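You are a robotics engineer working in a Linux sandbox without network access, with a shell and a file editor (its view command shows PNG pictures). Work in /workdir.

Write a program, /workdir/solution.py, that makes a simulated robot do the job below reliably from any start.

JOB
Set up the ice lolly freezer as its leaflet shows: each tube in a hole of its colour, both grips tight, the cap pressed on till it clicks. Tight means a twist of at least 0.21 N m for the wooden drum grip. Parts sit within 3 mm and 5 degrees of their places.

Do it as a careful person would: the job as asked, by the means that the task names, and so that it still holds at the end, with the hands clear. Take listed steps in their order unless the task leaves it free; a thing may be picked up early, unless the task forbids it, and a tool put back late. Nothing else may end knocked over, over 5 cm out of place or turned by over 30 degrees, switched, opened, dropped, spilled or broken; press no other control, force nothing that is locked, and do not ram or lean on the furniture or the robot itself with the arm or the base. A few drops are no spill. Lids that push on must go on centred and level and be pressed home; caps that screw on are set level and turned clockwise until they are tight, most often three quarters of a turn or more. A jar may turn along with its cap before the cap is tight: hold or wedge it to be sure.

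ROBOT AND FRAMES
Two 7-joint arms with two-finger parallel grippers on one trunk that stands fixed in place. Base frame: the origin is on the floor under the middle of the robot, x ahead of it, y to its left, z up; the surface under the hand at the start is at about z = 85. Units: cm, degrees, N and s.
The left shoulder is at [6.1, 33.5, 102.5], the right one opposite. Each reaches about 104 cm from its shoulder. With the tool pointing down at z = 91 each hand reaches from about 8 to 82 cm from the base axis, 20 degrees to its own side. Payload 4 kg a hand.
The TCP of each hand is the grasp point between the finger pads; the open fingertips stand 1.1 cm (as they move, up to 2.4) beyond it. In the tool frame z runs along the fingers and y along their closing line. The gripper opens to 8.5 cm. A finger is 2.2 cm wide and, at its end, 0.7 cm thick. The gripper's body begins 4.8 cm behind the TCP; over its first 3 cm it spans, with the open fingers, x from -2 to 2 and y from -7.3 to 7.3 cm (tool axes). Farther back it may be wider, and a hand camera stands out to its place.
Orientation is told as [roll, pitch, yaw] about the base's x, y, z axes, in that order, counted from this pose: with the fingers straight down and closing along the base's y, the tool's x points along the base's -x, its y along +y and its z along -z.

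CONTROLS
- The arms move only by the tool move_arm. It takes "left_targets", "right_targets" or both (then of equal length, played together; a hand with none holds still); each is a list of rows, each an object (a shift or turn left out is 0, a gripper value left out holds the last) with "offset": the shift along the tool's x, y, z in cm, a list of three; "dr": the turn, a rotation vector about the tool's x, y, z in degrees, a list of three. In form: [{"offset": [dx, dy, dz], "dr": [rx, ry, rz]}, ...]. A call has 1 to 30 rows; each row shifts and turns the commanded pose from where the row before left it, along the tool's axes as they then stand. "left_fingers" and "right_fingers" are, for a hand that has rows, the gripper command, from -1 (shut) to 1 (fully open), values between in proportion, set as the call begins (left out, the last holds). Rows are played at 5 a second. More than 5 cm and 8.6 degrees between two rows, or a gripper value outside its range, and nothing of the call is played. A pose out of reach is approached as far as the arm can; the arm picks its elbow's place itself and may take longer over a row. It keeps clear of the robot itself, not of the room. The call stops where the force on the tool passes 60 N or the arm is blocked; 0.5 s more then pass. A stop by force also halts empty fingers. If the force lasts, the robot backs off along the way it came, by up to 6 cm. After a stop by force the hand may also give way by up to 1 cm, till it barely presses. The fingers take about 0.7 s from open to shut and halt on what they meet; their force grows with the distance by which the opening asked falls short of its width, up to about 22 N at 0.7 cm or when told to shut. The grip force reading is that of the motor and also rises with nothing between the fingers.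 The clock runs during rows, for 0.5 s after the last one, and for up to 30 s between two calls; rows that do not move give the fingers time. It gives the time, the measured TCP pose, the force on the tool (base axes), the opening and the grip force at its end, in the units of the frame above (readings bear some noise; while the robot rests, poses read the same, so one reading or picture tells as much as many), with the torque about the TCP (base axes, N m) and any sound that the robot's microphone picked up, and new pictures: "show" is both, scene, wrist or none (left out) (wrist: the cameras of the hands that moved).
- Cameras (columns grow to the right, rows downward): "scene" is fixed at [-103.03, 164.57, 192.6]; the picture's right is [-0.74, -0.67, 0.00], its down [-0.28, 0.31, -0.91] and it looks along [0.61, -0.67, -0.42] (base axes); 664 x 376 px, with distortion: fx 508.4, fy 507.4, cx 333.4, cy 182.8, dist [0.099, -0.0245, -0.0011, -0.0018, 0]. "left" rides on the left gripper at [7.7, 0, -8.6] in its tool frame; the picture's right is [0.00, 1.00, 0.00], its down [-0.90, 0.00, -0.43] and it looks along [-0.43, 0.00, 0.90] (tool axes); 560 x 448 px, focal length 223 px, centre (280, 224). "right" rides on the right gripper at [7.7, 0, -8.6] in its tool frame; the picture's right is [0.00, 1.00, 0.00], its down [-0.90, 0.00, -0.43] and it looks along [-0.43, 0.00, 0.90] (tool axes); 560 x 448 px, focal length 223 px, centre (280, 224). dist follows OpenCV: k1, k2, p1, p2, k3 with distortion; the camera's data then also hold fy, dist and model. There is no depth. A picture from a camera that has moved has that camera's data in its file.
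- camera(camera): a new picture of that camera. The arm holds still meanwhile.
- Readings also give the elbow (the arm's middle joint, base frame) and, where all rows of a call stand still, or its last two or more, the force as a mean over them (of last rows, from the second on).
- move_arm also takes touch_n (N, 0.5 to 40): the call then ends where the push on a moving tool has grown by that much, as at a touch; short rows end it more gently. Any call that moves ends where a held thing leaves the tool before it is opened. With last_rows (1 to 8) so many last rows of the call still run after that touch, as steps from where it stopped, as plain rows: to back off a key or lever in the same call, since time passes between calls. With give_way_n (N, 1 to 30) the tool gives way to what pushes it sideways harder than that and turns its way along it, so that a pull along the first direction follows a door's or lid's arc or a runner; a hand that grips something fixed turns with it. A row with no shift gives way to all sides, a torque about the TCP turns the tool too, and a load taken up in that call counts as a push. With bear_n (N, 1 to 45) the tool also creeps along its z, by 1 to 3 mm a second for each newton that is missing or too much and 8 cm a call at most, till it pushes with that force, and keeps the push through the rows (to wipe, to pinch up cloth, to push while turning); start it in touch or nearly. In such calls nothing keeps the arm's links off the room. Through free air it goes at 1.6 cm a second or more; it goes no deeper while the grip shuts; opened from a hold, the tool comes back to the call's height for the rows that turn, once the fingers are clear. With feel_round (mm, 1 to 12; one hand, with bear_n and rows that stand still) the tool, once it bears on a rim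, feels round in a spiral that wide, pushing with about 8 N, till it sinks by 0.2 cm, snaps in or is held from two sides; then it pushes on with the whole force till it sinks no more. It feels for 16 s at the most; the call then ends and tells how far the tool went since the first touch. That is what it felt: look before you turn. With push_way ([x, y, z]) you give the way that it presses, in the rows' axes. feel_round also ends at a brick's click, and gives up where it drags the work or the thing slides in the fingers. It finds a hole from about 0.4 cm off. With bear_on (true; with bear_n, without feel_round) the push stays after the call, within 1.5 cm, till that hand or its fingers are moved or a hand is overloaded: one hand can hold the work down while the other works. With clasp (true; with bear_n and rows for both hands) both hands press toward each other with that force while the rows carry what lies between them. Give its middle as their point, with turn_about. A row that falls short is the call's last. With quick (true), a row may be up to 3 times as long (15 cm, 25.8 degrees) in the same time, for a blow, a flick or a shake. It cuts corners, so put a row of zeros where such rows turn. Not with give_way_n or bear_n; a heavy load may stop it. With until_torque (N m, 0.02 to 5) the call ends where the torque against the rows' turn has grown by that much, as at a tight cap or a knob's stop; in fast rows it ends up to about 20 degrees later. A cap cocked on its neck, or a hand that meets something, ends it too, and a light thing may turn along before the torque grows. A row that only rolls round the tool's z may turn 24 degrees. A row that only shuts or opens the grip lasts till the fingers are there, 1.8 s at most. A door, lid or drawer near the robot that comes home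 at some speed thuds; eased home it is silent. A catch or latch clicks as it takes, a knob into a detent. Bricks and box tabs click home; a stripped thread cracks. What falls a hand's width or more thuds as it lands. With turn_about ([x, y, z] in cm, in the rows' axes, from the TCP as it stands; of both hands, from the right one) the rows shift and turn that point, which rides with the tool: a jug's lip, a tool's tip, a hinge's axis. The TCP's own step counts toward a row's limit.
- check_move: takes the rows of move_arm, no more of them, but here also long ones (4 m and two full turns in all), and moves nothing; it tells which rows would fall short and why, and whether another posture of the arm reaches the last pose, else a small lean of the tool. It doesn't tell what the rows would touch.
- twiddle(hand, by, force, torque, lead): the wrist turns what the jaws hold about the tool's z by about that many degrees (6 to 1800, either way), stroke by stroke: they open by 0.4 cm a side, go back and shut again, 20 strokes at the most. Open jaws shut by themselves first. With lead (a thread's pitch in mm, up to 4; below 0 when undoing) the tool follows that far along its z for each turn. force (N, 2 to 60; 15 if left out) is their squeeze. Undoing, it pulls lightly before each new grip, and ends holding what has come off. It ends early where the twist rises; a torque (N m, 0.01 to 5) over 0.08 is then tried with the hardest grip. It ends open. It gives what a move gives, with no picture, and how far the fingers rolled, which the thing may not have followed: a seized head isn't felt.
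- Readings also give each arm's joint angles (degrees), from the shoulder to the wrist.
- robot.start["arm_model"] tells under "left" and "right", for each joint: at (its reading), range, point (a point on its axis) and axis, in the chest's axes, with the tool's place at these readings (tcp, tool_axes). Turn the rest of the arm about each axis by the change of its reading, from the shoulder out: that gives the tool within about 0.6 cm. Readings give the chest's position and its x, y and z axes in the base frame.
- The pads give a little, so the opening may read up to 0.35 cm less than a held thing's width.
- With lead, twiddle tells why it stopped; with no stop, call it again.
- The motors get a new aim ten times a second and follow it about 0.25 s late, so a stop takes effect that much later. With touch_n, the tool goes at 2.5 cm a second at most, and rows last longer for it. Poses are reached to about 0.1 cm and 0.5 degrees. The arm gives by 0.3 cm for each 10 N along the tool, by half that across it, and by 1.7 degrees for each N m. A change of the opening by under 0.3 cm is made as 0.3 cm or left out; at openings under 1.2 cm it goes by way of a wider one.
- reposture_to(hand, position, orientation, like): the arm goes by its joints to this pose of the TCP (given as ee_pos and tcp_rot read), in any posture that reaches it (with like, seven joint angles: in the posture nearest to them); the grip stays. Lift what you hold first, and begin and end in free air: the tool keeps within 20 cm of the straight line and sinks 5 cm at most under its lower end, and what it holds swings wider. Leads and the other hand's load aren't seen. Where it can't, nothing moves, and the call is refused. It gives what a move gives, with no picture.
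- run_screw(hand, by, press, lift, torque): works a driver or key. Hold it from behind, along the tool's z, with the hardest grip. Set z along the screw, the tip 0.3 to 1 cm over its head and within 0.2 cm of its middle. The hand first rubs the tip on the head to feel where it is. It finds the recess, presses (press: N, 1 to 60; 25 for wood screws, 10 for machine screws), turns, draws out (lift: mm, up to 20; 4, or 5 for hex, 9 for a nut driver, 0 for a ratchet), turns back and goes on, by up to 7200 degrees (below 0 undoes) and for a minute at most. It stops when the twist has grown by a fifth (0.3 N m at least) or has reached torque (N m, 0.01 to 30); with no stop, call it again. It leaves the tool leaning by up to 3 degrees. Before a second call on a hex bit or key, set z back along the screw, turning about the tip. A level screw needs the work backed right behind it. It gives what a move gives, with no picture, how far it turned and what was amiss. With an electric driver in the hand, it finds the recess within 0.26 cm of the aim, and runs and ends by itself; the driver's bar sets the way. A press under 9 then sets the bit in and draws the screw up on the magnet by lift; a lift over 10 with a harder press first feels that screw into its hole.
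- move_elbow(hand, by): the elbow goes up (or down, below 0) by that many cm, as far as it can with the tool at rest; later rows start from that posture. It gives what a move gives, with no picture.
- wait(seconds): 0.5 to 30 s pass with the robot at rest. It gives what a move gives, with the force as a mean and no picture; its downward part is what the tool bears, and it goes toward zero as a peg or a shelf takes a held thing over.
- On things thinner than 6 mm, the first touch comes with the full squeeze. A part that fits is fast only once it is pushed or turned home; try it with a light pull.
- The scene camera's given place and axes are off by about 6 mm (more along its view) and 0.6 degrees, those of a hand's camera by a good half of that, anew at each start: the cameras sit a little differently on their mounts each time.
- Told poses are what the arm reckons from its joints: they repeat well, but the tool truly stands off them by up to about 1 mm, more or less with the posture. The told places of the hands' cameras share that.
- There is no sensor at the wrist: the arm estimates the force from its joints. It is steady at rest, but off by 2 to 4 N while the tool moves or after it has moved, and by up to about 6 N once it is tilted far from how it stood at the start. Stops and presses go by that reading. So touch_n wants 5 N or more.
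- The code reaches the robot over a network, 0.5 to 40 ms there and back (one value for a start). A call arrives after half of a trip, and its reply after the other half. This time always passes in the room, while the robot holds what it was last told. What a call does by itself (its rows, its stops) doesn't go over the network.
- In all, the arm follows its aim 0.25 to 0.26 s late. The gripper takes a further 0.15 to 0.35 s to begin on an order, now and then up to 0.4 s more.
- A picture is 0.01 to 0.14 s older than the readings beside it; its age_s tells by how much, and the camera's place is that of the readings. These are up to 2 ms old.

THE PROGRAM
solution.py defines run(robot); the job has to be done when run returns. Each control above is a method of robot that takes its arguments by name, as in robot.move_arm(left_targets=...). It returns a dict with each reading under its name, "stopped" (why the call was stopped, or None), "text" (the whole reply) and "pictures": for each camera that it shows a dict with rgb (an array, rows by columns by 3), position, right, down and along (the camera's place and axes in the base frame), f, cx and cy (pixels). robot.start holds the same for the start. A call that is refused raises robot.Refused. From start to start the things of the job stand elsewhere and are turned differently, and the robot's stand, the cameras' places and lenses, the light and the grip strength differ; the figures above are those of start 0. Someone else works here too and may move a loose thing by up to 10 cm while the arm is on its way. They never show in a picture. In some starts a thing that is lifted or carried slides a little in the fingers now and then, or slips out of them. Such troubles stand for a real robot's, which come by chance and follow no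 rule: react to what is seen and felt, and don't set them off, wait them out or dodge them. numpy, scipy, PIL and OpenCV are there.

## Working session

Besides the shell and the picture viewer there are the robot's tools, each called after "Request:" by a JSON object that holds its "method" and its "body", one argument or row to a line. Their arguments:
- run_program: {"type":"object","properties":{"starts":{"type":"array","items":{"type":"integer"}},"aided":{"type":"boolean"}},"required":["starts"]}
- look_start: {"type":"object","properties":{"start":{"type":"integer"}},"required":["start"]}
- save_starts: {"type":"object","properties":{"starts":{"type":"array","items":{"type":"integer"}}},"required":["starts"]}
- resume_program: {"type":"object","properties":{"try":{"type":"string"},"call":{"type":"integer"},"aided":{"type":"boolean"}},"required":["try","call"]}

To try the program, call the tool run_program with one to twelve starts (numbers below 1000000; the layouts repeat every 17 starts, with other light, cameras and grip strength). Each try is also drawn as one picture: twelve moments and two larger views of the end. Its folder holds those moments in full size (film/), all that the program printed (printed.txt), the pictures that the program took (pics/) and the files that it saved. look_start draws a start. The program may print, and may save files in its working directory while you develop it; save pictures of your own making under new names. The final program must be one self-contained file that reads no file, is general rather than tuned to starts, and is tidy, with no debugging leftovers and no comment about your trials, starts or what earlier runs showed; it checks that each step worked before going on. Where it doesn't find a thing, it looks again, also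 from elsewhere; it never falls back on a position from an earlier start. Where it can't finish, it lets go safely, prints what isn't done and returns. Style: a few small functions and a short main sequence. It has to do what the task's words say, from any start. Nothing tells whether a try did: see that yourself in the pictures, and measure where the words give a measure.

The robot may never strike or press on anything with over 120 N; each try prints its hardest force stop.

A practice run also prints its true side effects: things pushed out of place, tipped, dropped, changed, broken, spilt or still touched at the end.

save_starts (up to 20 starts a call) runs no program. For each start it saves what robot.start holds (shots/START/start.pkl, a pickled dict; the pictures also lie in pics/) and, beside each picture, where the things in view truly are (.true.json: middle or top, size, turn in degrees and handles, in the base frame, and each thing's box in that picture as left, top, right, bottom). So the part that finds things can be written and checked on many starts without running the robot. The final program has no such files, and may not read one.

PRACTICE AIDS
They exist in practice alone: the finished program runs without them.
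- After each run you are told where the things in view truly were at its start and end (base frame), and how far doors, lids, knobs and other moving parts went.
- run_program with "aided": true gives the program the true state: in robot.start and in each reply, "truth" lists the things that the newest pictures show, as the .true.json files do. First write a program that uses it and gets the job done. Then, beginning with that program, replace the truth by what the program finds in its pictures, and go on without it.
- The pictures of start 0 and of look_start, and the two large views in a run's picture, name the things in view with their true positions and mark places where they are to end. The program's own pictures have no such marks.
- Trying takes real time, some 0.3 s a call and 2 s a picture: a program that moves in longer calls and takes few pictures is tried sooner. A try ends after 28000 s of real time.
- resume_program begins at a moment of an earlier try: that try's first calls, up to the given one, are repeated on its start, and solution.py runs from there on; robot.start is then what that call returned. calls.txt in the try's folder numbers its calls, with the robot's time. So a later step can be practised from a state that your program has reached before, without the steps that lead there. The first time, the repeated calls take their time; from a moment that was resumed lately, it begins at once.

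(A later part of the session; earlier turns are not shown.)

```bash
cd /workdir && cat src/e_handling.py
```

```text
# ------------------------------------------------------------------ taking and placing

FINGER = 1.1              # half a finger's width
SLACK = 1.1               # the fingers open this much wider than what they take or let go of
HOVER = 12.5              # the hand comes down on a loose thing, and lifts it, by this much
HANDOVER = np.array([38, 0, 118])


@dataclass
class Seat:
    """Where a kind belongs: its pose in the axes of a base, and how far it is sunk into that."""
    kind: Kind
    base: Thing
    place: np.ndarray
    depth: float

    @property
    def pose(self):
        return self.base.pose @ self.place

    @property
    def hover(self):
        """How high over the seat the thing is clear of the base."""
        return max(self.depth, -self.place[2, 3]) + 3


@dataclass
class Grasp:
    hold: np.ndarray          # the thing's pose in the tool's axes
    width: float
    cost: float = 0
    interim: bool = False     # held so, it cannot be put in; the other hand has to take it over
    drag: float = 0           # it is first drawn this far along its axis, out from under something


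def grasps(kind, stance=STANDS):
    """The ways to take a kind, the hand leaning more or less: by its head, by its waist or by its foot."""
    def hold(height, lean, depth, width):
        return pose((0, 0, finger_tips(width) - depth)) @ turn(Y, 180 - lean) @ pose(-height * UP)

    def deepest(height, lean, dip=0):
        """How far the fingertips may pass the axis of the lying thing and keep off the floor."""
        cos, sin, _ = abs(heading(lean))
        return (resting(kind, 0, kind.tilts[1]).point(height)[2] - 0.3 - dip - FINGER * cos) / sin

    def by_head(tips, lean, cost):
        cos, sin, _ = abs(heading(lean))
        depth, width = min(FINGER, deepest(tips, lean)) if stance == LIES else 0.5, 2 * kind.radius(tips + 0.5)
        return Grasp(hold(tips + depth * cos + FINGER * sin, lean, depth, width), width, cost)

    def by_waist(height, lean, roll, cost):
        width = 2 * kind.radius(height)
        depth = min(1.5, deepest(height, lean, (width + SLACK + 0.7) / 2 * abs(heading(roll)[1])))
        return Grasp(hold(height, lean, depth, width) @ turn(UP, roll), width, cost if depth > 0.25 else np.inf, True)

    def by_foot(lean):
        cos, sin, _ = abs(heading(lean))
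        tips = min(2.8, kind.length - 0.45)
        width = 2 * kind.radius(tips - 0.5)
        return Grasp(hold(tips - 0.5 * cos - FINGER * sin, 180 - lean, 0.5, width), width, 0.03 * abs(lean), True)

    if kind is PLATE:
        level = by_head(kind.tips[0], 0, 0)
        return [replace(level, hold=level.hold @ turn(UP, spin)) for spin in range(0, 180, 15)]
    if stance == UPTURNED:
        return [by_foot(lean) for lean in (0, 10, -10, 20, -20, 30, -30)]
    if stance == STANDS:
        return [by_head(tips, lean, 0.03 * abs(lean) + 0.3 * rank)
                for rank, tips in enumerate(kind.tips) for lean in (0, 10, -10, 20, -20, 30, -30)]
    leans = (90, -90, 105, -105, -75, 120, -120, 135, -135)
    waists = [by_waist(height, lean, roll, 0.02 * abs(abs(lean) - 90) + 0.06 * abs(roll) + 0.25 * rank)
              for (rank, height), lean, roll in product(enumerate(kind.waists), leans, (0, 15, -15))]
    return (waists + [by_head(kind.tips[0], lean, 0.04 * abs(lean)) for lean in (45, -45, 60, -60)]
            + [replace(grasp, cost=grasp.cost + 4, drag=drag) for grasp, drag in product(waists, (-3.5, 3.5))])


def way_off(thing, tools):
    """The direction in which the hand comes to a thing and leaves: along its own axis, unless the thing stands."""
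    return UP + 0 * tools[..., :3, 2] if abs(thing.pose[2, 2]) > 0.95 else -tools[..., :3, 2]


def best_turn(arm, thing, grasp, distance, obstacles, view=None):
    """The cost of the best tool pose round a thing, coming from a distance, and that pose's turn.

    The camera should be on the side toward view, where that point is given.
    """
    on_floor = thing.lying and not arm.other.held
    spins = np.arange(0, 360, 180 if thing.kind is PLATE or on_floor else 15)
    tools = thing.pose @ turn(UP, spins) @ inverse(grasp.hold)
    path = pose(np.multiply.outer((0, 0.12, 0.25, 0.45, 0.7, 1), distance * way_off(thing, tools))) @ tools
    side = -0.01 * X if view is None else 0.02 * (view - thing.middle) * (1, 1, 0)
    cost = arm.strain(path).max(0) + norm(side) - tools[:, :3, 0] @ side
    cost += sum(abs(tools - tool).max((1, 2)) < 0.6 for tool in arm.tried)
    balls = hand_balls(grasp.width + SLACK)
    if on_floor:
        way_out = pose(grasp.drag * thing.pose[:3, 2]) @ path[2:]
        cost += np.where(gaps(way_out, skin(Thing(thing.kind, grasp.hold)), obstacles).min((0, 1)) > 0, 0, np.inf)
        path = np.concatenate([path, way_out]) if grasp.drag else path
    free = np.isfinite(cost)
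    if free.any():
        cost[free] += crowding(path[:, free], balls, obstacles).max(0)
    return cost.min(), turn(UP, spins[cost.argmin()])


def seat_turn(arm, seat, grasp):
    return best_turn(arm, Thing(seat.kind, seat.pose), grasp, seat.hover, arm.things, seat.base.middle)


def plan(arms, things, seat):
    """The best arm, thing, grasp and turn to take one of the things so that it can reach the seat, if any."""
    best, choice = np.inf, None
    stances = {thing: STANDS if arms[0].other.held else thing.stance for thing in things}
    for arm, stance in product(arms, set(stances.values())):
        handed_on = stance != STANDS and min(grasp.cost + seat_turn(arm.other, seat, grasp)[0]
                                             for grasp in grasps(seat.kind))
        for grasp in grasps(seat.kind, stance):
            onward = handed_on + 2 * (arm.side == 'left') if grasp.interim else seat_turn(arm, seat, grasp)[0]
            onward += grasp.cost + 0.15 * arm.parked
            for thing in things:
                if stances[thing] == stance and onward < best:
                    obstacles = [other for other in arm.obstacles(parked=not arm.other.held) if other is not thing]
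                    cost, spin = best_turn(arm, thing, grasp, HOVER, obstacles)
                    if onward + cost < best:
                        best, choice = onward + cost, (arm, thing, grasp, spin)
    return choice


@contextmanager
def retreat(arm, way, tool):
    """After trouble among things, the hand draws back along a way, as far as a tool pose."""
    try:
        yield
    except Trouble:
        arm.shift((tool - arm.aim)[:3, 3] @ way * way)
        raise


def take(arm, thing, grasp, spin):
    """Come up to the thing, finding it anew at two stops, shut the fingers on it, and lift it if it is loose."""
    def tool(distance):
        there = thing.pose @ spin @ inverse(grasp.hold)
        return pose(distance * way_off(thing, there)) @ there

    loose, tilt = thing in arm.things, 0.01 * thing.leaning
    spread = (1, 1, 0.1, tilt, tilt, 0.2) if loose else (0.15, 0.15, 0.15, 0.02, 0.02, 0.02)
    arm.tried += loose * [tool(0)]
    arm.fly(tool(HOVER))
    arm.fingers(grasp.width + SLACK)
    pictures = []
    with retreat(arm, way_off(thing, arm.aim), arm.aim):
        for distance in (4, 0):
            pictures.append(arm.picture())
            seen = fit(thing, pictures, spread)
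            if support(seen, pictures[-1:]) < LIKELY:
                thing.score = 0
                raise Trouble(f'the {thing.kind.name} is not where it was')
            thing.pose = seen.pose
            arm.slide(tool(distance), *((2.0, None) if distance else (0.5, 8)))
            if norm((arm.aim - tool(distance))[:3, 3]) > 0.6:
                raise Trouble(f'the fingers met something on the way to the {thing.kind.name}')
        arm.fingers(0)
        if abs(arm.width - grasp.width) > 0.4:
            arm.fingers(grasp.width + SLACK)
            raise Trouble(f'the fingers did not shut on the {thing.kind.name}')
        arm.held, arm.interim = Thing(thing.kind, inverse(arm.pose) @ thing.pose @ spin), grasp.interim
        arm.held.pose[1, 3] = 0
        if loose:
            arm.things.remove(thing)
            if grasp.drag:
                thing.pose = thing.pose @ pose(grasp.drag * UP)
                arm.slide(tool(1.5), 0.3, touch=10)
            arm.slide(tool(HOVER))


def check_hold(arm, picture):
    """Find how the held thing sits in the fingers now: it may have slid or swung between the pads. Gives the score."""
    def slid(sag, swing):
        pads = pose((0, 0, finger_tips(arm.opening) - FINGER))
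        moved = pose(-sag * UP) @ arm.pose @ pads @ turn(Y, swing) @ inverse(pads) @ arm.held.pose
        return replace(arm.held, pose=moved)

    def best_of(sags, swings, count):
        starts = [slid(sag, swing) for sag, swing in product(sags, swings)]
        starts.sort(key=lambda start: -support(start, [picture], 0.15))
        return max((fit(start, [picture], (0.15, 0.02, 0.3, 0.003, 0.03, 0.03), arm.pose[:3, :3], (0.15, 0.1, 0, 0))
                    for start in starts[:count]), key=lambda thing: thing.score)

    best = best_of([0], [0], 1)
    for margin, swings in ((0.06, (0, 4, -4, 9, -9)), (0.12, range(-60, 61, 4))):
        other = best_of((0, 0.4, 0.8, 1.2, 1.7), swings, 3)
        if other.score > max(best.score + margin, LIKELY):
            best = other
    if best.score > LIKELY:
        arm.held.pose = inverse(arm.pose) @ best.pose
    return best.score


def let_go(arm, way):
    arm.held = None
    arm.fingers(arm.opening + SLACK)
    arm.shift(way)


def hand_over(giver, seat):
    """The other hand takes by its head what the giver holds by its waist or foot."""
    taker, axis = giver.other, giver.held.pose[:3, 2]
    rise = 90 - np.degrees(np.arccos(max(-axis[2], -1))) / 2
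    head = heading(rise) @ np.array([-giver.sign * Y, UP, X])
    shown = frame(HANDOVER, head, X) @ pose(-seat.kind.length / 2 * UP)
    tools = shown @ turn(UP, np.array([0, 180])) @ turn(UP, 90) @ inverse(giver.held.pose)
    giver.fly(tools[(giver.strain(tools) + 2 * tools[:, 2, 2]).argmin()])
    check_hold(giver, giver.picture())
    if not (choice := plan([taker], [giver.load], seat)):
        raise Trouble(f'the other hand cannot take the {seat.kind.name} over')
    take(*choice)
    away = -giver.pose[:3, 2]
    let_go(giver, 9 * unit(away - max(away @ head, 0) * head))
    giver.park()
    return taker


def lower(arm, goal, depth):
    """Sink the held thing gently to the tool's goal; tell how far short of it a touch stopped it."""
    for height, step in ((depth + 0.5, 0.5), (max(depth - 1, 0.6), 0.15), (0.6, 0.5), (-0.15, 0.1)):
        drop = (arm.aim - goal)[2, 3] - height
        if drop > 0.05 and arm.shift(-drop * UP, step, touch=6):
            break
    return (arm.pose - goal)[2, 3]


def close_up(plate, picture, in_front=()):
    """The plate as a close picture has it, going by the rings that are in view."""
    def in_view(points):
        ray = np.pad(np.linspace(picture.eye, points.mean(0), 40), ((0, 0), (0, 1)))
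        return picture.shows(points).mean() > 0.5 and (gaps(np.eye(4), ray, in_front) > 0.3).all()

    rings = tuple(line for line in PLATE.lines if in_view(apply(plate.pose, line[0])))
    if len(rings) < 2:
        return plate
    seen = fit(replace(plate, kind=replace(PLATE, lines=rings)), [picture], (0.5, 0.5, 0.03, 0, 0, 0.02))
    if seen.score < LIKELY:
        raise Trouble('the plate is not where it was')
    return replace(seen, kind=PLATE)


def insert(arm, seat):
    """Bring the held thing over its seat, look at both again, sink it in and let go.

    Gives the seat as it was seen, and two pictures of it from the way out.
    """
    arm.other.park()
    for _ in range(3):
        cost, spin = seat_turn(arm, seat, Grasp(arm.held.pose, arm.opening))
        if np.isinf(cost):
            raise Trouble(f'the hand cannot bring the {seat.kind.name} to its place')
        arm.fly(pose(seat.hover * UP) @ seat.pose @ spin @ inverse(arm.held.pose))
        picture = arm.picture()
        if check_hold(arm, picture) < FAINT and seat.base.kind is not TABLE:
            raise Trouble(f'the {seat.kind.name} has slid in the fingers')
        if norm((arm.load.pose - seat.pose @ spin)[:3, 2]) < 0.1:
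            break
    if seat.base.kind is PLATE:
        seat = replace(seat, base=close_up(seat.base, picture, [arm.load]))
    goal = seat.pose @ spin @ inverse(arm.held.pose)
    with retreat(arm, UP, pose(seat.hover * UP) @ goal):
        arm.slide(pose((seat.hover - 2.5) * UP) @ goal, 1)
        if lower(arm, goal, seat.depth) > 0.45 and seat.base.kind is not TABLE:
            arm.rows([{}] * 2, bear_n=7, feel_round=4, push_way=(-UP @ arm.pose[:3, :3]).tolist())
            arm.aim = arm.pose
            if lower(arm, goal, seat.depth) > 0.45:
                raise Trouble(f'the {seat.kind.name} does not go in')
    let_go(arm, 4 * UP)
    pictures = [arm.picture()]
    arm.slide(pose(max(seat.hover, 7) * UP) @ goal)
    return seat, pictures + [arm.picture()]
```

```bash
cd /workdir && cat src/f_job.py
```

```text
# ------------------------------------------------------------------ the job

LOOSE = {GRIP: 2, BASKET: 1, CAP: 1, CUP: 1, **dict.fromkeys(TUBES, 4)}


class Bench:
    """The two arms and all that is known to stand in their reach."""

    def __init__(self, robot):
        self.things, self.placed, self.refuted = [Thing(TABLE, np.eye(4), 1)], [], []
        self.left, self.right = self.arms = [Arm(robot, side, self.things) for side in ('left', 'right')]
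        self.left.other, self.right.other = self.right, self.left
        self.faults = (Trouble, robot.Refused, ValueError)
        self.surveys = 0
        self.wanted = None        # the kind that is being placed
        self.mark = None          # the last feature sighted, in the plate's axes
        self.taken = []           # the things picked up, as they stood or lay

    @property
    def carrier(self):
        return next((arm for arm in self.arms if arm.held), None)

    def loose(self, kind):
        """The things of a kind that are still to be placed; of more than there can be, the surest."""
        things = [thing for thing in self.things if thing.kind is kind and thing not in self.placed and thing.score]
        left = LOOSE.get(kind, 1) - sum(thing.kind is kind for thing in self.placed)
        return sorted(things, key=lambda thing: -thing.score)[:left]

    def take_stock(self, arm, found):
        """List what an arm has found in place of what it found before. What once proved wrong counts less."""
        found = [thing for thing in found if (gaps(np.eye(4), np.append(thing.middle, 0)[None], self.placed) > 0).all()]
        self.refuted += [thing for thing in self.things if not thing.score]
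        self.things[:] = [thing for thing in self.things
                          if thing in self.placed or thing.score and thing not in arm.found] + found
        arm.found = found
        for thing in found:
            thing.score *= 0.6 ** sum(old.kind is thing.kind and overlap(thing, old) for old in self.refuted)
            if thing.kind is RACK:
                thing.pose = thing.pose @ turn(UP, 180 * (thing.pose[0, 0] < 0))
                thing.pose[2, 3] = RACK_TOP
        for thing, rack in product([thing for thing in found if thing.kind in LOOSE], self.things):
            if rack.kind is RACK:
                settle(thing, rack)
        self.things[:] = [thing for thing in self.things if thing.score > SURE or thing in self.placed
                          or thing in self.loose(thing.kind)]

    def the(self, kind):
        for thing in self.things:
            if thing.kind is kind:
                return thing
        raise Trouble(f'the {kind.name} was not found')


def settle(thing, rack):
    """Set a loose thing that is near them down on the table, or on the rack's board where that is under it."""
    points = skin(thing)[:, :3]
    x, y, _, _, long, wide, _ = BOARD
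    over = (abs(apply(inverse(rack.pose), points)[:, :2] - (x, y)) < (long - 0.5, wide - 0.5)).all(1)
    rise = (np.where(over, BOARD_TOP, TABLE_TOP) - points[:, 2]).max()
    thing.pose[2, 3] += rise * (rise > -2)


def track_freezer(bench, pictures, area):
    """If the freezer has been moved, move all that is on it likewise."""
    plate = bench.the(PLATE)
    for seen in find([(PLATE, plate.pose[2, 3] - PLATE.lift, 0)], pictures, area, 2)[:1]:
        seen.pose[2, 3] = plate.pose[2, 3]
        move = max(seen.pose @ turn(UP, (0, 180)) @ inverse(plate.pose), key=np.trace)
        if norm(seen.middle - plate.middle) > 0.3 or abs(move[0, 1]) > 0.02:
            for thing in bench.placed:
                thing.pose = move @ thing.pose


def survey(bench, arm, least=SURE):
    """Look over an arm's half of the table, each time from a little elsewhere, and list what is there.

    The kind that is wanted next may have fallen, so it is also sought on the rack, on the plate and propped up.
    """
    bench.surveys += 1
    rows, half = ((10, 34, 58), (24, 78)) if arm is bench.left else ((10, -14, -38), (-55, 24))
    spots = [(32, y) for y in rows] + [(52, y) for y in rows[::-1]]
    arm.fingers(8.5)
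    pictures = [arm.look((x, y, TABLE_TOP) + 3 * heading(137 * bench.surveys), 39) for x, y in spots]
    candidates = rests(LOOSE, (TABLE_TOP, BOARD_TOP))
    if bench.wanted in LOOSE:
        candidates += rests([bench.wanted], (RACK_TOP, PLATE_TOP))
        candidates += [(bench.wanted, (TABLE_TOP + BOARD_TOP) / 2, tilt) for tilt in range(15, 180, 15)]
    found = find(candidates, pictures, [(10, half[0]), (68, half[1])], least=least)
    area = (15, min(rows) - 15), (65, max(rows) + 15)
    if arm is bench.left and bench.placed:
        track_freezer(bench, pictures, area)
    else:
        for kind in (DRUM, PLATE) if arm is bench.left else (RACK,):
            found += find([(kind, BOARD_TOP, 0)], pictures, area, 2)[:1]
    bench.take_stock(arm, found)


def calibrate(arm, plate):
    """Find how the arm's camera truly sits, from views of the plate's rings from all round and from aside."""
    out = arm.bearing(plate.middle)
    aside = 20 * np.sign(48 - norm((plate.middle - arm.shoulder)[:2])) * heading(out)
    views = [(0, 30, 0, 0), (0, 24, 0.4 * heading(out + 150), 55), (0, 26, 0.4 * heading(out + 90), 110),
             (0, 24, 0.4 * heading(out - 90), 110), (aside, 30, 0, 90), (0, 26, 0.4 * heading(out - 150), -55),
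             (0, 26, 0.4 * heading(out - 90), -110), (0, 24, 0.4 * heading(out + 90), -110), (aside, 30, 0, -90)]
    pictures, seen = [], plate
    for offset, distance, lean, facing in views:
        pictures.append(arm.look(plate.middle + offset, distance, lean, out + facing))
        seen = fit(seen, pictures, STANDING + MOUNT, reaches=FROM_AFAR)
    if min(support(seen, [picture]) for picture in pictures) < SURE:
        arm.mount[:] = np.eye(4)
        raise Trouble('the views of the plate do not agree')
    return fit(seen, pictures, STANDING + MOUNT)


def measure_drum(bench):
    drum = bench.the(DRUM)
    drum.pose[2, 3] = BOARD_TOP + DRUM.lift
    out = bench.left.bearing(drum.middle)
    pictures = [bench.left.look(drum.middle, 27, facing=out + facing) for facing in (0, 90, 180, -90)]
    seen = fit(drum, pictures, (1, 1, 0.03, 0, 0, 0.1), reaches=FROM_AFAR)
    if seen.score < 1.5 * SURE:
        raise Trouble('the drum is not where it was')
    drum.pose = seen.pose @ turn(UP, 180 * (seen.pose[1, 0] > 0))       # with its x axis to the right
    return drum


def sight(bench, kind, places, distance):
    """Look straight down at places in the plate's axes till a feature shows at one, and mark just where."""
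    plate = bench.the(PLATE)
    for place in places:
        target = (plate.pose @ pose(place))[:3, 3]
        picture = bench.left.look(target, distance, facing=angle_about(UP, X, target - plate.middle + 1e-3 * X))
        base = close_up(plate, picture)
        seen = fit(Thing(kind, base.pose @ pose(place)), [picture], (0.1, 0.1, 0, 0, 0, 0), reaches=(0.1, 0.1, 0, 0))
        if seen.score > FAINT:
            bench.mark = (inverse(base.pose) @ seen.pose)[:3, 3]
            return
    raise Trouble(f'the {kind.name} does not show')


def apart(place, things):
    return min((norm((place - thing.middle)[:2]) for thing in things), default=np.inf)


def free_holes(bench, kind):
    seats = [Seat(kind, bench.the(RACK), pose(hole - RACK.lift * UP), RACK.lift) for hole in RACK_HOLES]
    return [seat for seat in seats if apart(seat.pose[:3, 3], bench.things[1:]) > 2]


def make_room(bench, things):
    """Stand the tube that is most in the way of the things in a free hole of the rack, farther off."""
    tubes = [thing for kind in TUBES for thing in bench.loose(kind) if thing not in things and not thing.lying]
    for tube in sorted(tubes, key=lambda tube: apart(tube.middle, things))[:1]:
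        for seat in sorted(free_holes(bench, tube.kind), key=lambda seat: -apart(seat.pose[:3, 3], things))[:1]:
            if apart(tube.middle, things) < min(11, apart(seat.pose[:3, 3], things) - 2):
                insert(in_hand(bench, [tube], seat), seat)
                tube.pose = seat.pose
                bench.things.append(tube)
                return
    raise Trouble('the next part is not in sight and in reach')


def free_places(bench, kind):
    """Seats for a kind to stand on, where things have been taken from."""
    seats = []
    for thing in bench.taken:
        x, y, _ = thing.middle
        place = pose((x, y, skin(thing)[:, 2].min() + kind.lift), thing.pose[:3, :3] if thing.stance == STANDS else np.eye(3))
        if gaps(place, skin(Thing(kind, np.eye(4))), bench.things).min() > -0.4:
            seats.append(Seat(kind, Thing(TABLE, place), np.eye(4), HOVER))
    return seats


def set_aside(bench):
    """Put the held thing down: a tube in the rack; else on a free place; else, or if not held by its head, as it lay."""
    arm, kind = bench.carrier, bench.carrier.held.kind
    choices = [] if arm.interim else [free_holes(bench, kind) if kind in TUBES else [], free_places(bench, kind)]
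    for seats in filter(None, choices + [[Seat(kind, Thing(TABLE, bench.taken[-1].pose), np.eye(4), HOVER)]]):
        with suppress(Trouble):
            insert(arm, min(seats, key=lambda seat: seat_turn(arm, seat, Grasp(arm.held.pose, arm.opening))[0]))
        if not arm.held:
            return
    raise Trouble(f'the {kind.name} cannot be put down')


def in_hand(bench, things, seat):
    """Have one of the things held by its head, unless a hand holds one already; tell which arm has it."""
    if not bench.carrier:
        while not (choice := plan(bench.arms, things, seat)):
            make_room(bench, things)
        arm, thing, *_ = choice
        bench.taken.append(thing)
        arm.other.park()
        take(*choice)
    return hand_over(bench.carrier, seat) if bench.carrier.interim else bench.carrier


def seated(bench, seat, pictures):
    """Whether the pictures show the seat well filled. What they show there, well or not, is listed."""
    kind, tilt = seat.kind, 0.03 * (seat.kind is PLATE)
    due = Thing(replace(kind, colour=None) if kind.lines else kind, seat.pose, sunk=seat.depth * (seat.place[2, 3] < 0))
    seen = fit(due, pictures, (0.3, 0.3, 0.3, tilt, tilt, 0.03))
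    bench.things[:] = [thing for thing in bench.things if thing.kind is not kind or apart(due.middle, [thing]) > 1.5]
    if sorted(support(seen, [picture]) for picture in pictures)[-2] < (1.25 * SURE if kind.lines else 0.8 * LIKELY):
        return False
    seen.kind = kind
    bench.things.append(seen)
    off = seen.middle - due.middle
    if norm(off[:2]) > 0.45 or not -1.2 < off[2] < 0.45 or seen.pose[2, 2] < np.cos(np.radians(1.2)):
        return False
    if kind is not PLATE:
        seen.pose = seat.pose
    bench.placed.append(seen)
    return True


def install(bench, seat):
    """Fill a seat with a loose thing of its kind, first of all one that sits there badly."""
    bench.wanted, due, things = seat.kind, Thing(seat.kind, seat.pose), bench.loose(seat.kind)
    things = [thing for thing in things if apart(due.middle, [thing]) < 1.5] or things
    for _ in range(3):
        try:
            if seated(bench, *insert(in_hand(bench, things, seat), seat)):
                return
        except Trouble as trouble:
            print('Trouble:', trouble)
        if not (bench.carrier and bench.carrier.held.kind is seat.kind):
            break
    if not bench.carrier:
        bench.things.append(due)          # it may have landed there all the same
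        top, out = due.point(seat.kind.length), bench.left.bearing(due.middle)
        if seated(bench, seat, [bench.left.look(top, 24, 0.55 * heading(out + a), out) for a in (100, 0, -100)]):
            return
    raise Trouble(f'the {seat.kind.name} is not in its place')


def first_look(bench):
    if not bench.surveys:
        survey(bench, bench.left)
    plate = bench.the(PLATE)
    plate.pose = calibrate(bench.left, plate).pose


def set_plate(bench):
    drum = measure_drum(bench)
    install(bench, Seat(PLATE, drum, pose(0.4 * UP), 1.8))
    bench.placed.append(drum)


def second_look(bench):
    calibrate(bench.right, bench.the(PLATE))
    survey(bench, bench.right)
    survey(bench, bench.left)


def set_part(bench, kind, depth, top=None):
    """Sink a part by a depth at a point in the plate's axes, or else at the mark."""
    install(bench, Seat(kind, bench.the(PLATE), pose((bench.mark if top is None else top) - depth * UP), depth))


def tighten(bench):
    """Screw the grip that stands on its stud down till the wrist feels the torque."""
    arm, grip, grasp = bench.left, bench.placed[-1], grasps(GRIP)[0]
    arm.other.park()
    tools = grip.pose @ turn(UP, np.arange(0, 360, 15)) @ inverse(grasp.hold)
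    tool = tools[abs(arm.posture(tools)[:, -1]).argmin()]
    arm.fly(pose(7 * UP) @ tool)
    arm.fingers(grasp.width + SLACK)
    with retreat(arm, UP, arm.aim):
        if arm.slide(tool, 0.5, touch=8):
            raise Trouble('the fingers met something on the way to the grip')
    for _ in range(6):
        if stopped := arm.call('twiddle', hand=arm.side, by=900, force=15, torque=0.3, lead=1.25):
            break
    arm.aim, arm.opening = arm.pose, arm.width
    arm.shift(8 * UP)
    if 'torque' not in (stopped or ''):
        raise Trouble('the grip does not come tight')


def press(bench):
    """Push the cap down with the fingertips till it clicks."""
    arm, cap = bench.left, bench.placed[-1]
    arm.other.park()
    grasp = Grasp(pose((0, 0, finger_tips(1.5))) @ turn(Y, 180) @ pose(-CAP.length * UP), 1.5)
    _, spin = best_turn(arm, cap, grasp, 5, [thing for thing in bench.things if thing.kind not in (CAP, BASKET)])
    tool = cap.pose @ spin @ inverse(grasp.hold)
    arm.fly(pose(5 * UP) @ tool)
    arm.fingers(1.5)
    arm.slide(pose(0.6 * UP) @ tool)
    for force in (25, 40):
        arm.shift(-2.5 * UP, 0.1, touch=force)
        if heard := 'snap' in arm.reply['text'] or 'click' in arm.reply['text']:
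            break
    arm.slide(pose(7 * UP) @ tool)
    if not heard:
        raise Trouble('the cap does not click')


STEPS = [('finding the plate', first_look), ('the plate', set_plate), ('finding the small parts', second_look),
         ('finding the left stud', sight, STUD, STUD_TOPS[1:], 16), ('the left grip', set_part, GRIP, 0.9),
         ('tightening the left grip', tighten),
         ('finding the right stud', sight, STUD, STUD_TOPS[:1], 16), ('the right grip', set_part, GRIP, 0.9),
         ('tightening the right grip', tighten),
         ('the basket', set_part, BASKET, 6.1, 2 * UP),
         ("finding the basket's neck", sight, NECK, [3.6 * UP], 16), ('the cap', set_part, CAP, 1),
         ('pressing the cap', press),
         *((f'one {tube.name}', set_part, tube, 8.4, hole)
           for tube in TUBES for hole, colour in HOLES if colour == tube.colour),
         ('finding the holder', sight, HOLDER, HOLDER_TOPS, 26), ('the cup', set_part, CUP, 2.25)]


def persist(bench, step, *arguments):
    """Do a step, and tell whether it worked. After trouble, empty the hands, look round again and have another go."""
    for attempt in range(6):
        try:
            if bench.carrier:
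                set_aside(bench)
            if attempt:
                for arm in bench.arms:
                    survey(bench, arm, SURE if attempt == 1 else LIKELY)
            step(bench, *arguments)
            return True
        except bench.faults as trouble:
            print('Trouble:', trouble)
    return False


def stand_clear(bench):
    """Put down whatever is still held, and take both hands away from the freezer."""
    with suppress(*bench.faults):
        if bench.carrier:
            set_aside(bench)
    for arm in bench.arms:
        with suppress(*bench.faults):
            if arm.held and arm.shift(-30 * UP, 0.4, touch=6):
                let_go(arm, 12 * UP)
            arm.park()


def run(robot):
    bench = Bench(robot)
    steps = list(STEPS)
    while steps and persist(bench, *steps[0][1:]):
        steps.pop(0)
    stand_clear(bench)
    print('Not done: ' + ', '.join(name for name, *_ in steps) if steps else 'The freezer is set up.')
```

```bash
cd /workdir && cat cases.py fake.py ed.py drops.py hooks.py build_drops.sh dl.sh tr.sh; cat e31.py
```

```text
from dev import *
import sys,time
np.set_printoptions(precision=1,suppress=True,linewidth=200)
K={k.name:k for k in [*LOOSE,DRUM,PLATE,RACK,TABLE]}
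class Rb:
    class Refused(Exception): pass
    start=pickle.load(open('/workdir/shots/0/start.pkl','rb'))
def load(run,t):
    st=min(pickle.load(open(f'/workdir/runs/{run}/steps.pkl','rb')),key=lambda s:abs(s['time']-t))
    b=Bench(Rb); b.things[:]=[Thing(K[k],p,s,u) for k,p,s,u in st['things']]; b.placed[:]=[b.things[i] for i in st['placed']]
    for a in b.arms: a.pose=a.aim=a.home
    return b
CASES=[('100',3116,'red tube',(47.9,1.3,87.1),(0.1,-0.99,0.05)),('102',2848,'orange tube',(39.3,6.5,91.3),(0,0,1)),('103',1366,'grip',(50.26,20.3,89.78),(0,0,1)),
 ('103',3072,'red tube',(28.65,14.05,87.1),(-0.34,0.94,0.05)),('103',4456,'cup',(15.18,-35.52,86.9),(0.43,-0.9,0)),('104',1088,'grip',(48.3,-12.64,87.2),(1,0,0)),
 ('105',2222,'red tube',(23.4,25.3,86.8),(-1,-0.03,-0.05)),('107',1742,'basket',(44.77,30.38,88.09),(-0.72,0.69,0.09)),('107',2699,'red tube',(38,4.9,91.1),(0.0,0.42,0.9)),('101',1679,'grip',(38.95,2.35,87.2),(0.99,0.16,0))]
def case(i):
    s,t,name,mid,ax=CASES[i]; b=load('024_start'+s,t); k=K[name]; ax=unit(np.array(ax,float))
    b.things[:]=[o for o in b.things if not (o.kind is k and o not in b.placed and (norm(o.middle-mid)<3 or o.score<0.4))]
    th=Thing(k,frame(np.array(mid)-k.length/2*ax,ax,-UP if ax[2]<0.99 else X),0.6); b.things.append(th)
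    return b,th
"""dry run of the planning: no pictures, no physics"""
import glob,pickle,sys,time,numpy as np,cv2,traceback
cv2.setNumThreads(1)
np.set_printoptions(precision=1,suppress=True,linewidth=200)
exec(compile(''.join(open(f).read() for f in sorted(glob.glob('/workdir/src/*.py'))),'solution','exec'))
V='-v' in sys.argv
class Robot:
    class Refused(Exception): pass
    def __init__(s,n):
        s.start=pickle.load(open(f'shots/{n}/start.pkl','rb')); s.r=dict(s.start); s.r['stopped']=None; s.r['text']='snap'; s.n=0; s.travel=0
    def P(s,side):
        return pose(s.r[side+'_ee_pos'],Rotation.from_euler('xyz',s.r[side+'_tcp_rot'],degrees=True).as_matrix()@DOWN)
    def set(s,side,T):
        s.r[side+'_ee_pos']=T[:3,3].copy(); s.r[side+'_tcp_rot']=Rotation.from_matrix(T[:3,:3]@DOWN).as_euler('xyz',degrees=True)
        q=ARMS[side].posture(T); g=ARMS[side].sign; s.r[side+'_joint angles']=np.array([-g*q[0],q[1],0,q[2],g*q[3],q[4],g*q[5]])
        e=abs(ARMS[side].tool_at(q)-T).max(); s.n+=1
        if e>0.01: print('   FK off',side,round(e,1),T[:3,3],q)
    def move_arm(s,**k):
        side='left' if 'left_targets' in k else 'right'; T=s.P(side)
        s.travel+=len(k[side+'_targets'])/5+0.5
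        assert all(norm(np.array(r.get('offset',(0,0,0))))<5 and norm(np.array(r.get('dr',(0,0,0))))<8.6 for r in k[side+'_targets'])
        for r in k[side+'_targets']: T=T@nudge(np.r_[r.get('offset',(0,0,0)),np.radians(r.get('dr',(0,0,0)))])
        s.set(side,T)
        if side+'_fingers' in k:
            w=(k[side+'_fingers']+1)*4.25; s.r[side+'_gripper_width']=w if w>0.1 else s.r[side+'_gripper_width']-SLACK
        return dict(s.r)
    def reposture_to(s,hand,position,orientation,like):
        s.set(hand,pose(position,Rotation.from_euler('xyz',orientation,degrees=True).as_matrix()@DOWN))
        if 0: print('      hop',hand,np.array(position),np.array(like).round())
        return dict(s.r)
    def move_elbow(s,**k): return dict(s.r)
    def twiddle(s,**k): return dict(s.r,stopped='torque')
ARMS={}
_init=Arm.__init__
def init(s,robot,side,things): _init(s,robot,side,things); ARMS[side]=s
Arm.__init__=init
Arm.picture=lambda s: s.side
def fit(t,*a,**k): return replace(t,score=0.6)
def support(*a): return 0.6
def check_hold(*a): return 0.6
KINDS={k.name:k for k in [*LOOSE,DRUM,PLATE,RACK]}
ODD=[a[1:].split(',') for a in sys.argv[1:] if a[0]=='-' and ',' in a]
def find(cands,pics,area,*a,**k):
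    kinds={c[0] for c in cands}
    F=[Thing(KINDS[k],p.copy(),s) for k,p,s in FOUND[pics[0]=='left'] if KINDS[k] in kinds]
    if N==3 and BASKET in kinds and pics[0]=='left': F.append(Thing(BASKET,frame(np.array([33.26,66.23,87.22])-3.85*unit(np.array([.49,.87,.11])),[.49,.87,.11],-UP),.5))
    for name,tilt,yaw in ODD:
        for t in [t for t in F if t.kind.name.startswith(name)][:1]:
            t.pose=pose((*t.middle[:2],0))@turn(UP,float(yaw))@resting(t.kind,85.8,float(tilt)).pose
    F=[t for i,t in enumerate(F) if not any(overlap(t,o) for o in F[:i])]
    return [t for t in F if (t.middle[:2]>area[0]).all() and (t.middle[:2]<area[1]).all() and not any(t.pose[:2,3].round(3).tolist()==g for g in GONE)]
def _hold(h): return f"{np.degrees(np.arctan2(h[0,2],-h[2,2])):.0f}"
_take=take
def take(arm,thing,grasp,spin):
    GONE.append(thing.pose[:2,3].round(3).tolist())
    c=best_turn(arm,thing,grasp,HOVER,[o for o in arm.obstacles() if o is not thing])[0]
    if V or thing.stance<1 or arm.other.held or c>0.5 or abs(grasp.hold[2,2])<0.9: OUT.append(f"{arm.side[0]}:{thing.kind.name[:3]}{'~' if thing.lying else ''}{_hold(grasp.hold)}/{c:.1f}")
    else: OUT.append(arm.side[0])
    return _take(arm,thing,grasp,spin)
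_insert=insert
def insert(arm,seat):
    c=seat_turn(arm,seat,Grasp(arm.held.pose,arm.opening))[0]; OUT[-1]+=(f'>{c:.1f}' if c>1.2 else '')+'(RACK)'*(seat.base.kind is RACK)
    return _insert(arm,seat)
_route=Arm.route; LACK=[]
def route(self,goal):
    balls = np.vstack([hand_balls(self.opening)] + ([skin(self.held)] if self.held else []))
    ends, obstacles = np.array([self.pose, goal]), self.obstacles()
    names=[t.kind.name for t in obstacles for b in t.kind.blocks]
    try: chain=_route(self,goal)
    except Trouble:
        g=gaps(ends, balls, obstacles)
        print('route',self.side,self.pose[:3,3],self.joints.round(),goal[:3,3],self.posture(goal).round(),g.min(0),[names[i] for i in g.argmin(0)]); raise
    path = self.tool_at(np.linspace(chain[:-1], chain[1:], 40).reshape(-1, 6)); g=gaps(path,balls,obstacles)
    far=norm(path[:, None, :3, 3] - ends[:, :3, 3]).min(1)
    if (far>8).any():
        m=g[:,far>8]; LACK.append(m.min())
        if m.min()<1.5: OUT.append(f'[{m.min():.1f} {names[m.min(1).argmin()]}]')
    return chain
Arm.route=route
_plan=plan
def plan(arms,things,seat):
    c=_plan(arms,things,seat)
    if not c and V:
        for arm,thing in product(arms,things):
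            ob=[o for o in arm.obstacles() if o is not thing]; names=[t.kind.name for t in ob for b in t.kind.blocks]; R=[]
            for grasp in grasps(seat.kind,thing.stance):
                tools = thing.pose @ turn(UP, np.arange(0, 360, 180 if thing.lying else 15)) @ inverse(grasp.hold)
                path = pose(np.multiply.outer((0, 0.12, 0.25, 0.45, 0.7, 1), HOVER * way_off(thing, tools))) @ tools
                g=gaps(path,hand_balls(grasp.width+SLACK),ob).min(1); st=arm.strain(path).max(0); k=(g.min(0)-100*np.isinf(st)).argmax()
                R.append((g[:,k].min()-100*np.isinf(st[k]),f"{arm.side} {thing.middle} {thing.pose[:3,2]} {_hold(grasp.hold)} strain {st[k]:.1f} {arm.posture(tools[k]).round()} gap {g[:,k].min():.2f} {names[g[:,k].argmin()]}"))
            for r in sorted(R)[::-1][:2]: print(r[1])
    return c
def persist(bench,step,*a): step(bench,*a); return True
def close_up(p,*a): return p
def track_freezer(*a): pass
for N in [int(a) for a in sys.argv[1:] if a[0]!='-']:
    FOUND=pickle.load(open(f'sv/f{N}.pkl','rb')); GONE=[]; OUT=[]; t0=time.process_time(); r=Robot(N)
    try: run(r)
    except Exception as e: OUT.append('FAIL '+repr(e)+' '+' '.join(f.name for f in traceback.extract_tb(e.__traceback__)[1:])); 
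    print(N,' '.join(OUT),f'cpu {time.process_time()-t0:.0f} calls {r.n} travel {r.travel:.0f}',flush=True)
def sub(f,a,b):
    f='/workdir/'+(f if '.' in f else __import__('glob').glob(f'/workdir/src/{f}_*.py')[0][9:])
    s=open(f).read(); assert s.count(a)==1,(f,a,s.count(a)); open(f,'w').write(s.replace(a,b))
def between(f,a,b,new):
    f='/workdir/'+(f if '.' in f else __import__('glob').glob(f'/workdir/src/{f}_*.py')[0][9:])
    s=open(f).read(); i=s.index(a); j=s.index(b,i+1) if b else len(s); open(f,'w').write(s[:i]+new+s[j:])


# ================= practice only: let parts fall on purpose, to test the recovery
_rng = [None]; _due = {}; _truth = {}; _skip = [0]
PLAIN = %PLAIN%
_follow = Arm.follow
def _follow2(self, path, touch=None):
    name = self.held and self.held.kind.name
    if name and not touch and _due.get(name) and not self.other.held:
        if _due[name][0] < len(path) - 1:
            i = max(_due[name].pop(0), 1)
            _follow(self, path[:i])
            rows = [{'offset': s.tolist(), 'dr': r.tolist()} for s, r in zip(*strides(np.concatenate([[self.aim], path[i:i + 3]])))]
            _say('DROP', name, self.load.middle)
            self.rows(rows, **{self.side + '_fingers': float(min((self.opening + 0.8) / 4.25 - 1, 1))})
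            self.aim = path[i:i + 3][-1]
            self.rows([{}], **{self.side + '_fingers': -1.0})
        _due[name][0] -= len(path)
    return _follow(self, path, touch)
Arm.follow = _follow2
_survey = survey
def survey(bench, arm, *a):
    _truth.clear(); _survey(bench, arm, *a)
    if bench.wanted in LOOSE:
        key = bench.wanted.name.split()[0]
        _say('TRUTH', arm.side, [(c, t) for (n, c), t in _truth.items() if key in n and not any(norm(np.array(c) - p.middle) < 1 for p in bench.placed) and not (t < 2 and bench.wanted in TUBES)])
        _say('LOOSE', arm.side, [_d(t) for t in bench.loose(bench.wanted) if t.leaning or bench.wanted not in TUBES])
_persist2 = persist
def persist(bench, step, *a):
    if _skip[0]:
        _skip[0] -= 1; return True
    if not _persist2(bench, step, *a):
        _say('GAVE UP', step.__name__, a[:1] and a[0].name)
        if step is not set_part: return False
        _skip[0] = {GRIP: 1, BASKET: 3, CAP: 1}.get(a[0], 0)
    return True
_run2 = run
def run(robot):
    key = round(float(sum(robot.start['pictures']['left']['position'])), 1)
    rng = np.random.default_rng(int(key * 10) + %SEED%)
    if key not in PLAIN:
        for name in ('grip', 'basket', 'cap', 'cup', 'red tube', 'green tube', 'orange tube'):
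            _due[name] = [int(rng.integers(3, 20 if name in ('basket', 'cap', 'cup') else 32))]
    camera = robot.camera
    def cam(**k):
        r = camera(**k)
        for t in r.get('truth') or []: _truth[t['name'], tuple(t['centre'])] = t.get('tilt', 0)
        return r
    robot.camera = cam
    _run2(robot)


# ================= development hooks (not part of the final program)
import pickle as _pk, time as _tm, traceback as _tb
np.set_printoptions(precision=2, suppress=True, linewidth=200)
_log = {'pics': [], 'fits': []}; START = {}
_now = [0.0]
def _say(*a): print(f'[{_now[0]:.0f}]', *a, flush=True)
def _d(t): return f"{t.kind.name} {t.middle.round(2)} ax{t.pose[:3,2].round(2)} s{t.score:.2f}"
_call = Arm.call
def _call2(self, control, **kw):
    try:
        return _call(self, control, **kw)
    except self.robot.Refused as e:
        _say('REFUSED', e, {k: np.round(v, 1) for k, v in kw.items() if k in ('position', 'orientation', 'like')}, self.other.pose[:3, 3]); raise
    finally:
        r = self.reply; _now[0] = r['time']
        rows = kw.get(self.side + '_targets', [])
        extra = {k: v for k, v in kw.items() if k in ('touch_n', 'feel_round', 'bear_n', self.side + '_fingers')}
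        notes = [l for l in r['text'].split('\n') if l.startswith(('heard', 'stopped', 'fingers rolled', 'strokes')) or 'feel' in l or 'felt' in l or 'short' in l or 'first touch' in l]
        if rows != [{}] or extra:
            _say('   ', self.side[0], control[:6], len(rows), extra or '', self.pose[:3, 3], 'F', np.array(r[self.side + '_contact_force']), 'w', self.width, 'q', self.joints.round().astype(int), *notes)
Arm.call = _call2
_picture = Arm.picture
def _picture2(self):
    p = _picture(self); p.n = len(_log['pics']); p.tool = self.pose
    _log['pics'].append(dict(side=self.side, told=p.told, opening=p.opening, focus=p.focus, centre=p.centre, tool=self.pose, time=_now[0],
                             png=cv2.imencode('.png', np.clip(p.rgb * 255, 0, 255).astype(np.uint8))[1]))
    return p
Arm.picture = _picture2
_fit = fit; _quiet = [0]
def fit(thing, pictures, spread, *a, **k):
    out = _fit(thing, pictures, spread, *a, **k)
    if not _quiet[0]:
        _log['fits'].append(dict(kind=thing.kind.name, start=thing.pose.copy(), end=out.pose.copy(), pics=[p.n for p in pictures], mount=pictures[0].mount.copy(), score=out.score, sunk=thing.sunk, spread=spread))
        rv = Rotation.from_matrix(out.pose[:3, :3] @ thing.pose[:3, :3].T).as_rotvec(degrees=True)
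        _say(f"  fit#{len(_log['fits'])-1}", _d(out), 'moved', out.middle - thing.middle, rv.round(1), 'pics', [p.n for p in pictures])
    return out
def _wrap(name, before=None, after=None, quiet=False):
    f = globals()[name]
    def g(*a, **k):
        if before: _say(name, before(*a, **k))
        t0 = _tm.process_time(); _quiet[0] += quiet
        try: out = f(*a, **k)
        finally: _quiet[0] -= quiet
        if after: _say(name, '->', after(out, *a), f'({_tm.process_time()-t0:.1f}s)')
        return out
    globals()[name] = g
def _hold(h): return f"lean {np.degrees(np.arctan2(h[0,2],-h[2,2])):.1f} foot {h[:3,3].round(2)}"
_wrap('find', quiet=True)
_wrap('survey', after=lambda o, b, a, *k: a.side + ''.join('\n        ' + _d(t) for t in b.things if t not in b.placed))
_wrap('calibrate', after=lambda o, a, p: f"{a.mount[:3,3]} {Rotation.from_matrix(a.mount[:3,:3]).as_rotvec(degrees=True)} {_d(o)}")
_wrap('plan', after=lambda o, *a: o and f"{o[0].side} {_d(o[1])} {_hold(o[2].hold)} spin {np.degrees(np.arctan2(o[3][1,0],o[3][0,0])):.0f}")
_check = check_hold
def check_hold(arm, picture):
    before = arm.held.pose.copy(); _quiet[0] += 1; t0 = _tm.process_time()
    try: out = _check(arm, picture)
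    finally: _quiet[0] -= 1
    score = support(arm.load, [picture])
    _log['fits'].append(dict(kind=arm.held.kind.name, start=arm.pose @ before, end=arm.load.pose, pics=[picture.n], mount=picture.mount.copy(), score=score, sunk=-np.inf, spread='hold'))
    _say(f"check_hold #{len(_log['fits'])-1}", arm.held.kind.name, _hold(before), '->', _hold(arm.held.pose), f's{score:.2f} ({_tm.process_time()-t0:.1f}s)')
    return out
_wrap('lower', after=lambda o, a, g, d: f'short {o:.2f} aside {(a.pose-g)[:2,3]}')
_wrap('sight', after=lambda o, b, *a: f'{b.mark}')
_wrap('install', before=lambda b, s: '======== ' + s.kind.name, after=lambda o, b, s: _d(b.placed[-1]))
_wrap('seated', after=lambda o, *a: o)
_wrap('set_aside', before=lambda b: b.taken[-1].kind.name)
_wrap('make_room', before=lambda b, t: '')
_KINDS = {k.name: k for k in [*LOOSE, DRUM, PLATE, RACK, TABLE]}
_persist = persist; _steps = []; RESUME = None; STOP_AFTER = 999
def _save(b):
    ix = lambda ts: [b.things.index(t) for t in ts if t in b.things]
    return dict(time=_now[0], things=[(t.kind.name, t.pose.copy(), t.score, t.sunk) for t in b.things], placed=ix(b.placed), surveys=b.surveys, mark=b.mark, taken=[(t.kind.name, t.pose.copy()) for t in b.taken],
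                arms=[(a.mount.copy(), a.aim.copy(), a.opening, ix(a.found)) for a in b.arms])
def persist(bench, step, *a):
    n = len(_steps)
    if RESUME and n < len(RESUME):
        if n == 0:
            c = RESUME[-1]; bench.things[:] = [Thing(_KINDS[k], p, s, u) for k, p, s, u in c['things']]
            bench.placed[:] = [bench.things[i] for i in c['placed']]; bench.surveys = c['surveys']; bench.mark = c['mark']; bench.taken = [Thing(_KINDS[k], p) for k, p in c['taken']]; _now[0] = c['time']
            for arm, (m, aim, o, f) in zip(bench.arms, c['arms']): arm.mount[:] = m; arm.aim, arm.opening, arm.found = aim, o, [bench.things[i] for i in f]
        _steps.append(RESUME[n])
        return True
    if n >= STOP_AFTER: raise KeyboardInterrupt
    t0 = _now[0]
    out = _persist(bench, step, *a)
    _steps.append(_save(bench))
    _say('STEP', n, step.__name__, out, f'in {_now[0] - t0:.0f}')
    _pk.dump(_steps, open('steps.pkl', 'wb'))
    return out
_run = run
def run(robot):
    if RESUME: robot.start = dict(START, **{k: v for k, v in robot.start.items()})
    try: _run(robot)
    except KeyboardInterrupt: pass
    except Exception: print(_tb.format_exc()[-700:])
    _pk.dump(_log, open('log.pkl', 'wb'))
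    print('\n'.join(['.' * 79] * 0) + ' ' * 3000, '\nEND', _now[0])
#!/bin/bash
cd /workdir; ./build.sh; sed "s/%PLAIN%/${1:-()}/; s/%SEED%/${2:-0}/" drops.py >> solution.py; python -m py_compile solution.py
#!/bin/bash
# dl.sh RUN t0 t1 : troubles and truth between two times
awk -v a=$2 -v b=$3 '/^\[[0-9]+\]/{t=substr($1,2)+0} t>=a&&t<=b' runs/$1/printed.txt | grep "DROP\|GAVE\|Trouble\|TRUTH\|LOOSE\|plan ->\|make_room\|set_aside" | grep -v "\[\]$\|is not in its place" | sed "s/np.float64//g; s/  */ /g; s/Trouble: /!/" | cut -c1-${4:-150}
#!/bin/bash
for d in /workdir/runs/$1_start*; do echo "== ${d##*start}: $(grep -E "^Trouble|REFUSED|Error|Not done|set up|make_room|set_aside" $d/printed.txt | sed -E 's/^Trouble: (the )?//; s/^\[[0-9]+\] //' | cut -c1-60 | uniq -c | sed -E 's/^ +1 //; s/^ +//' | head -${2:-12} | tr '\n' ';')"; done
from ed import *
sub('a',"from functools import partial","from functools import cache, partial")
sub('b',"# heights at which it may be taken as it lies","# heights at which it may be taken from the side")
sub('b',"waists=(2.6, 3.2, 4.2, 5.2))","waists=(2.6, 3.2, 4.2, 5.2, 6.3))")
sub('b',"waists=(3.2, 2.2))","waists=(3.2, 2.2, 4.7, 7.6))")
sub('b',"waists=(2, 1.3))","waists=(2, 1.3, 5.2))")
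sub('b',"waists=(5.5, 4, 2.5))","waists=(5.5, 4, 2.5, 6.7, 10))")
sub('d',"self.interim = False      # see Grasp","self.passes = 0           # see Grasp")
sub('d','''    def obstacles(self, parked=False):''','''    def obstacles(self, parked=False):''')
between('e','@dataclass\nclass Grasp','@contextmanager','''@dataclass(frozen=True, eq=False)
class Grasp:
    hold: np.ndarray          # the thing's pose in the tool's axes
    width: float
    cost: float = 0
    passes: int = 0           # how often the thing has to change hands till it is held by its head
    drag: float = 0           # it is first drawn this far along its axis, out from under something


def grasp_at(kind, height, lean, depth, cost, passes=0, roll=0):
    """The fingertips pass the axis by depth at a height, the hand leaning away from the head's side."""
    width = 2 * kind.radius(height - np.cos(np.radians(lean)) / 2)
    hold = pose((0, 0, finger_tips(width) - depth)) @ turn(Y, 180 - lean) @ pose(-height * UP) @ turn(UP, roll)
    return Grasp(hold, width, cost, passes)


def deepest(kind, height, lean, roll=0):
    """How far the fingertips may pass the axis of a lying thing and keep off the floor."""
    cos, sin, _ = abs(heading(lean))
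    dip = (kind.radius(height) + SLACK / 2 + 0.35) * abs(heading(roll)[1])
    return (resting(kind, 0, kind.tilts[1]).point(height)[2] - 0.3 - dip - FINGER * cos) / sin


def by_head(kind, tips, lean, cost, depth=0.5):
    cos, sin, _ = abs(heading(lean))
    return replace(grasp_at(kind, tips + depth * cos + FINGER * sin, lean, depth, cost), width=2 * kind.radius(tips + 0.5))


def by_foot(kind, lean):
    cos, sin, _ = abs(heading(lean))
    return grasp_at(kind, min(HEEL, kind.length - 0.45) - cos / 2 - FINGER * sin, 180 - lean, 0.5, 0.03 * abs(lean), 1)
''' + '''

PLACEHOLDER

''')
```

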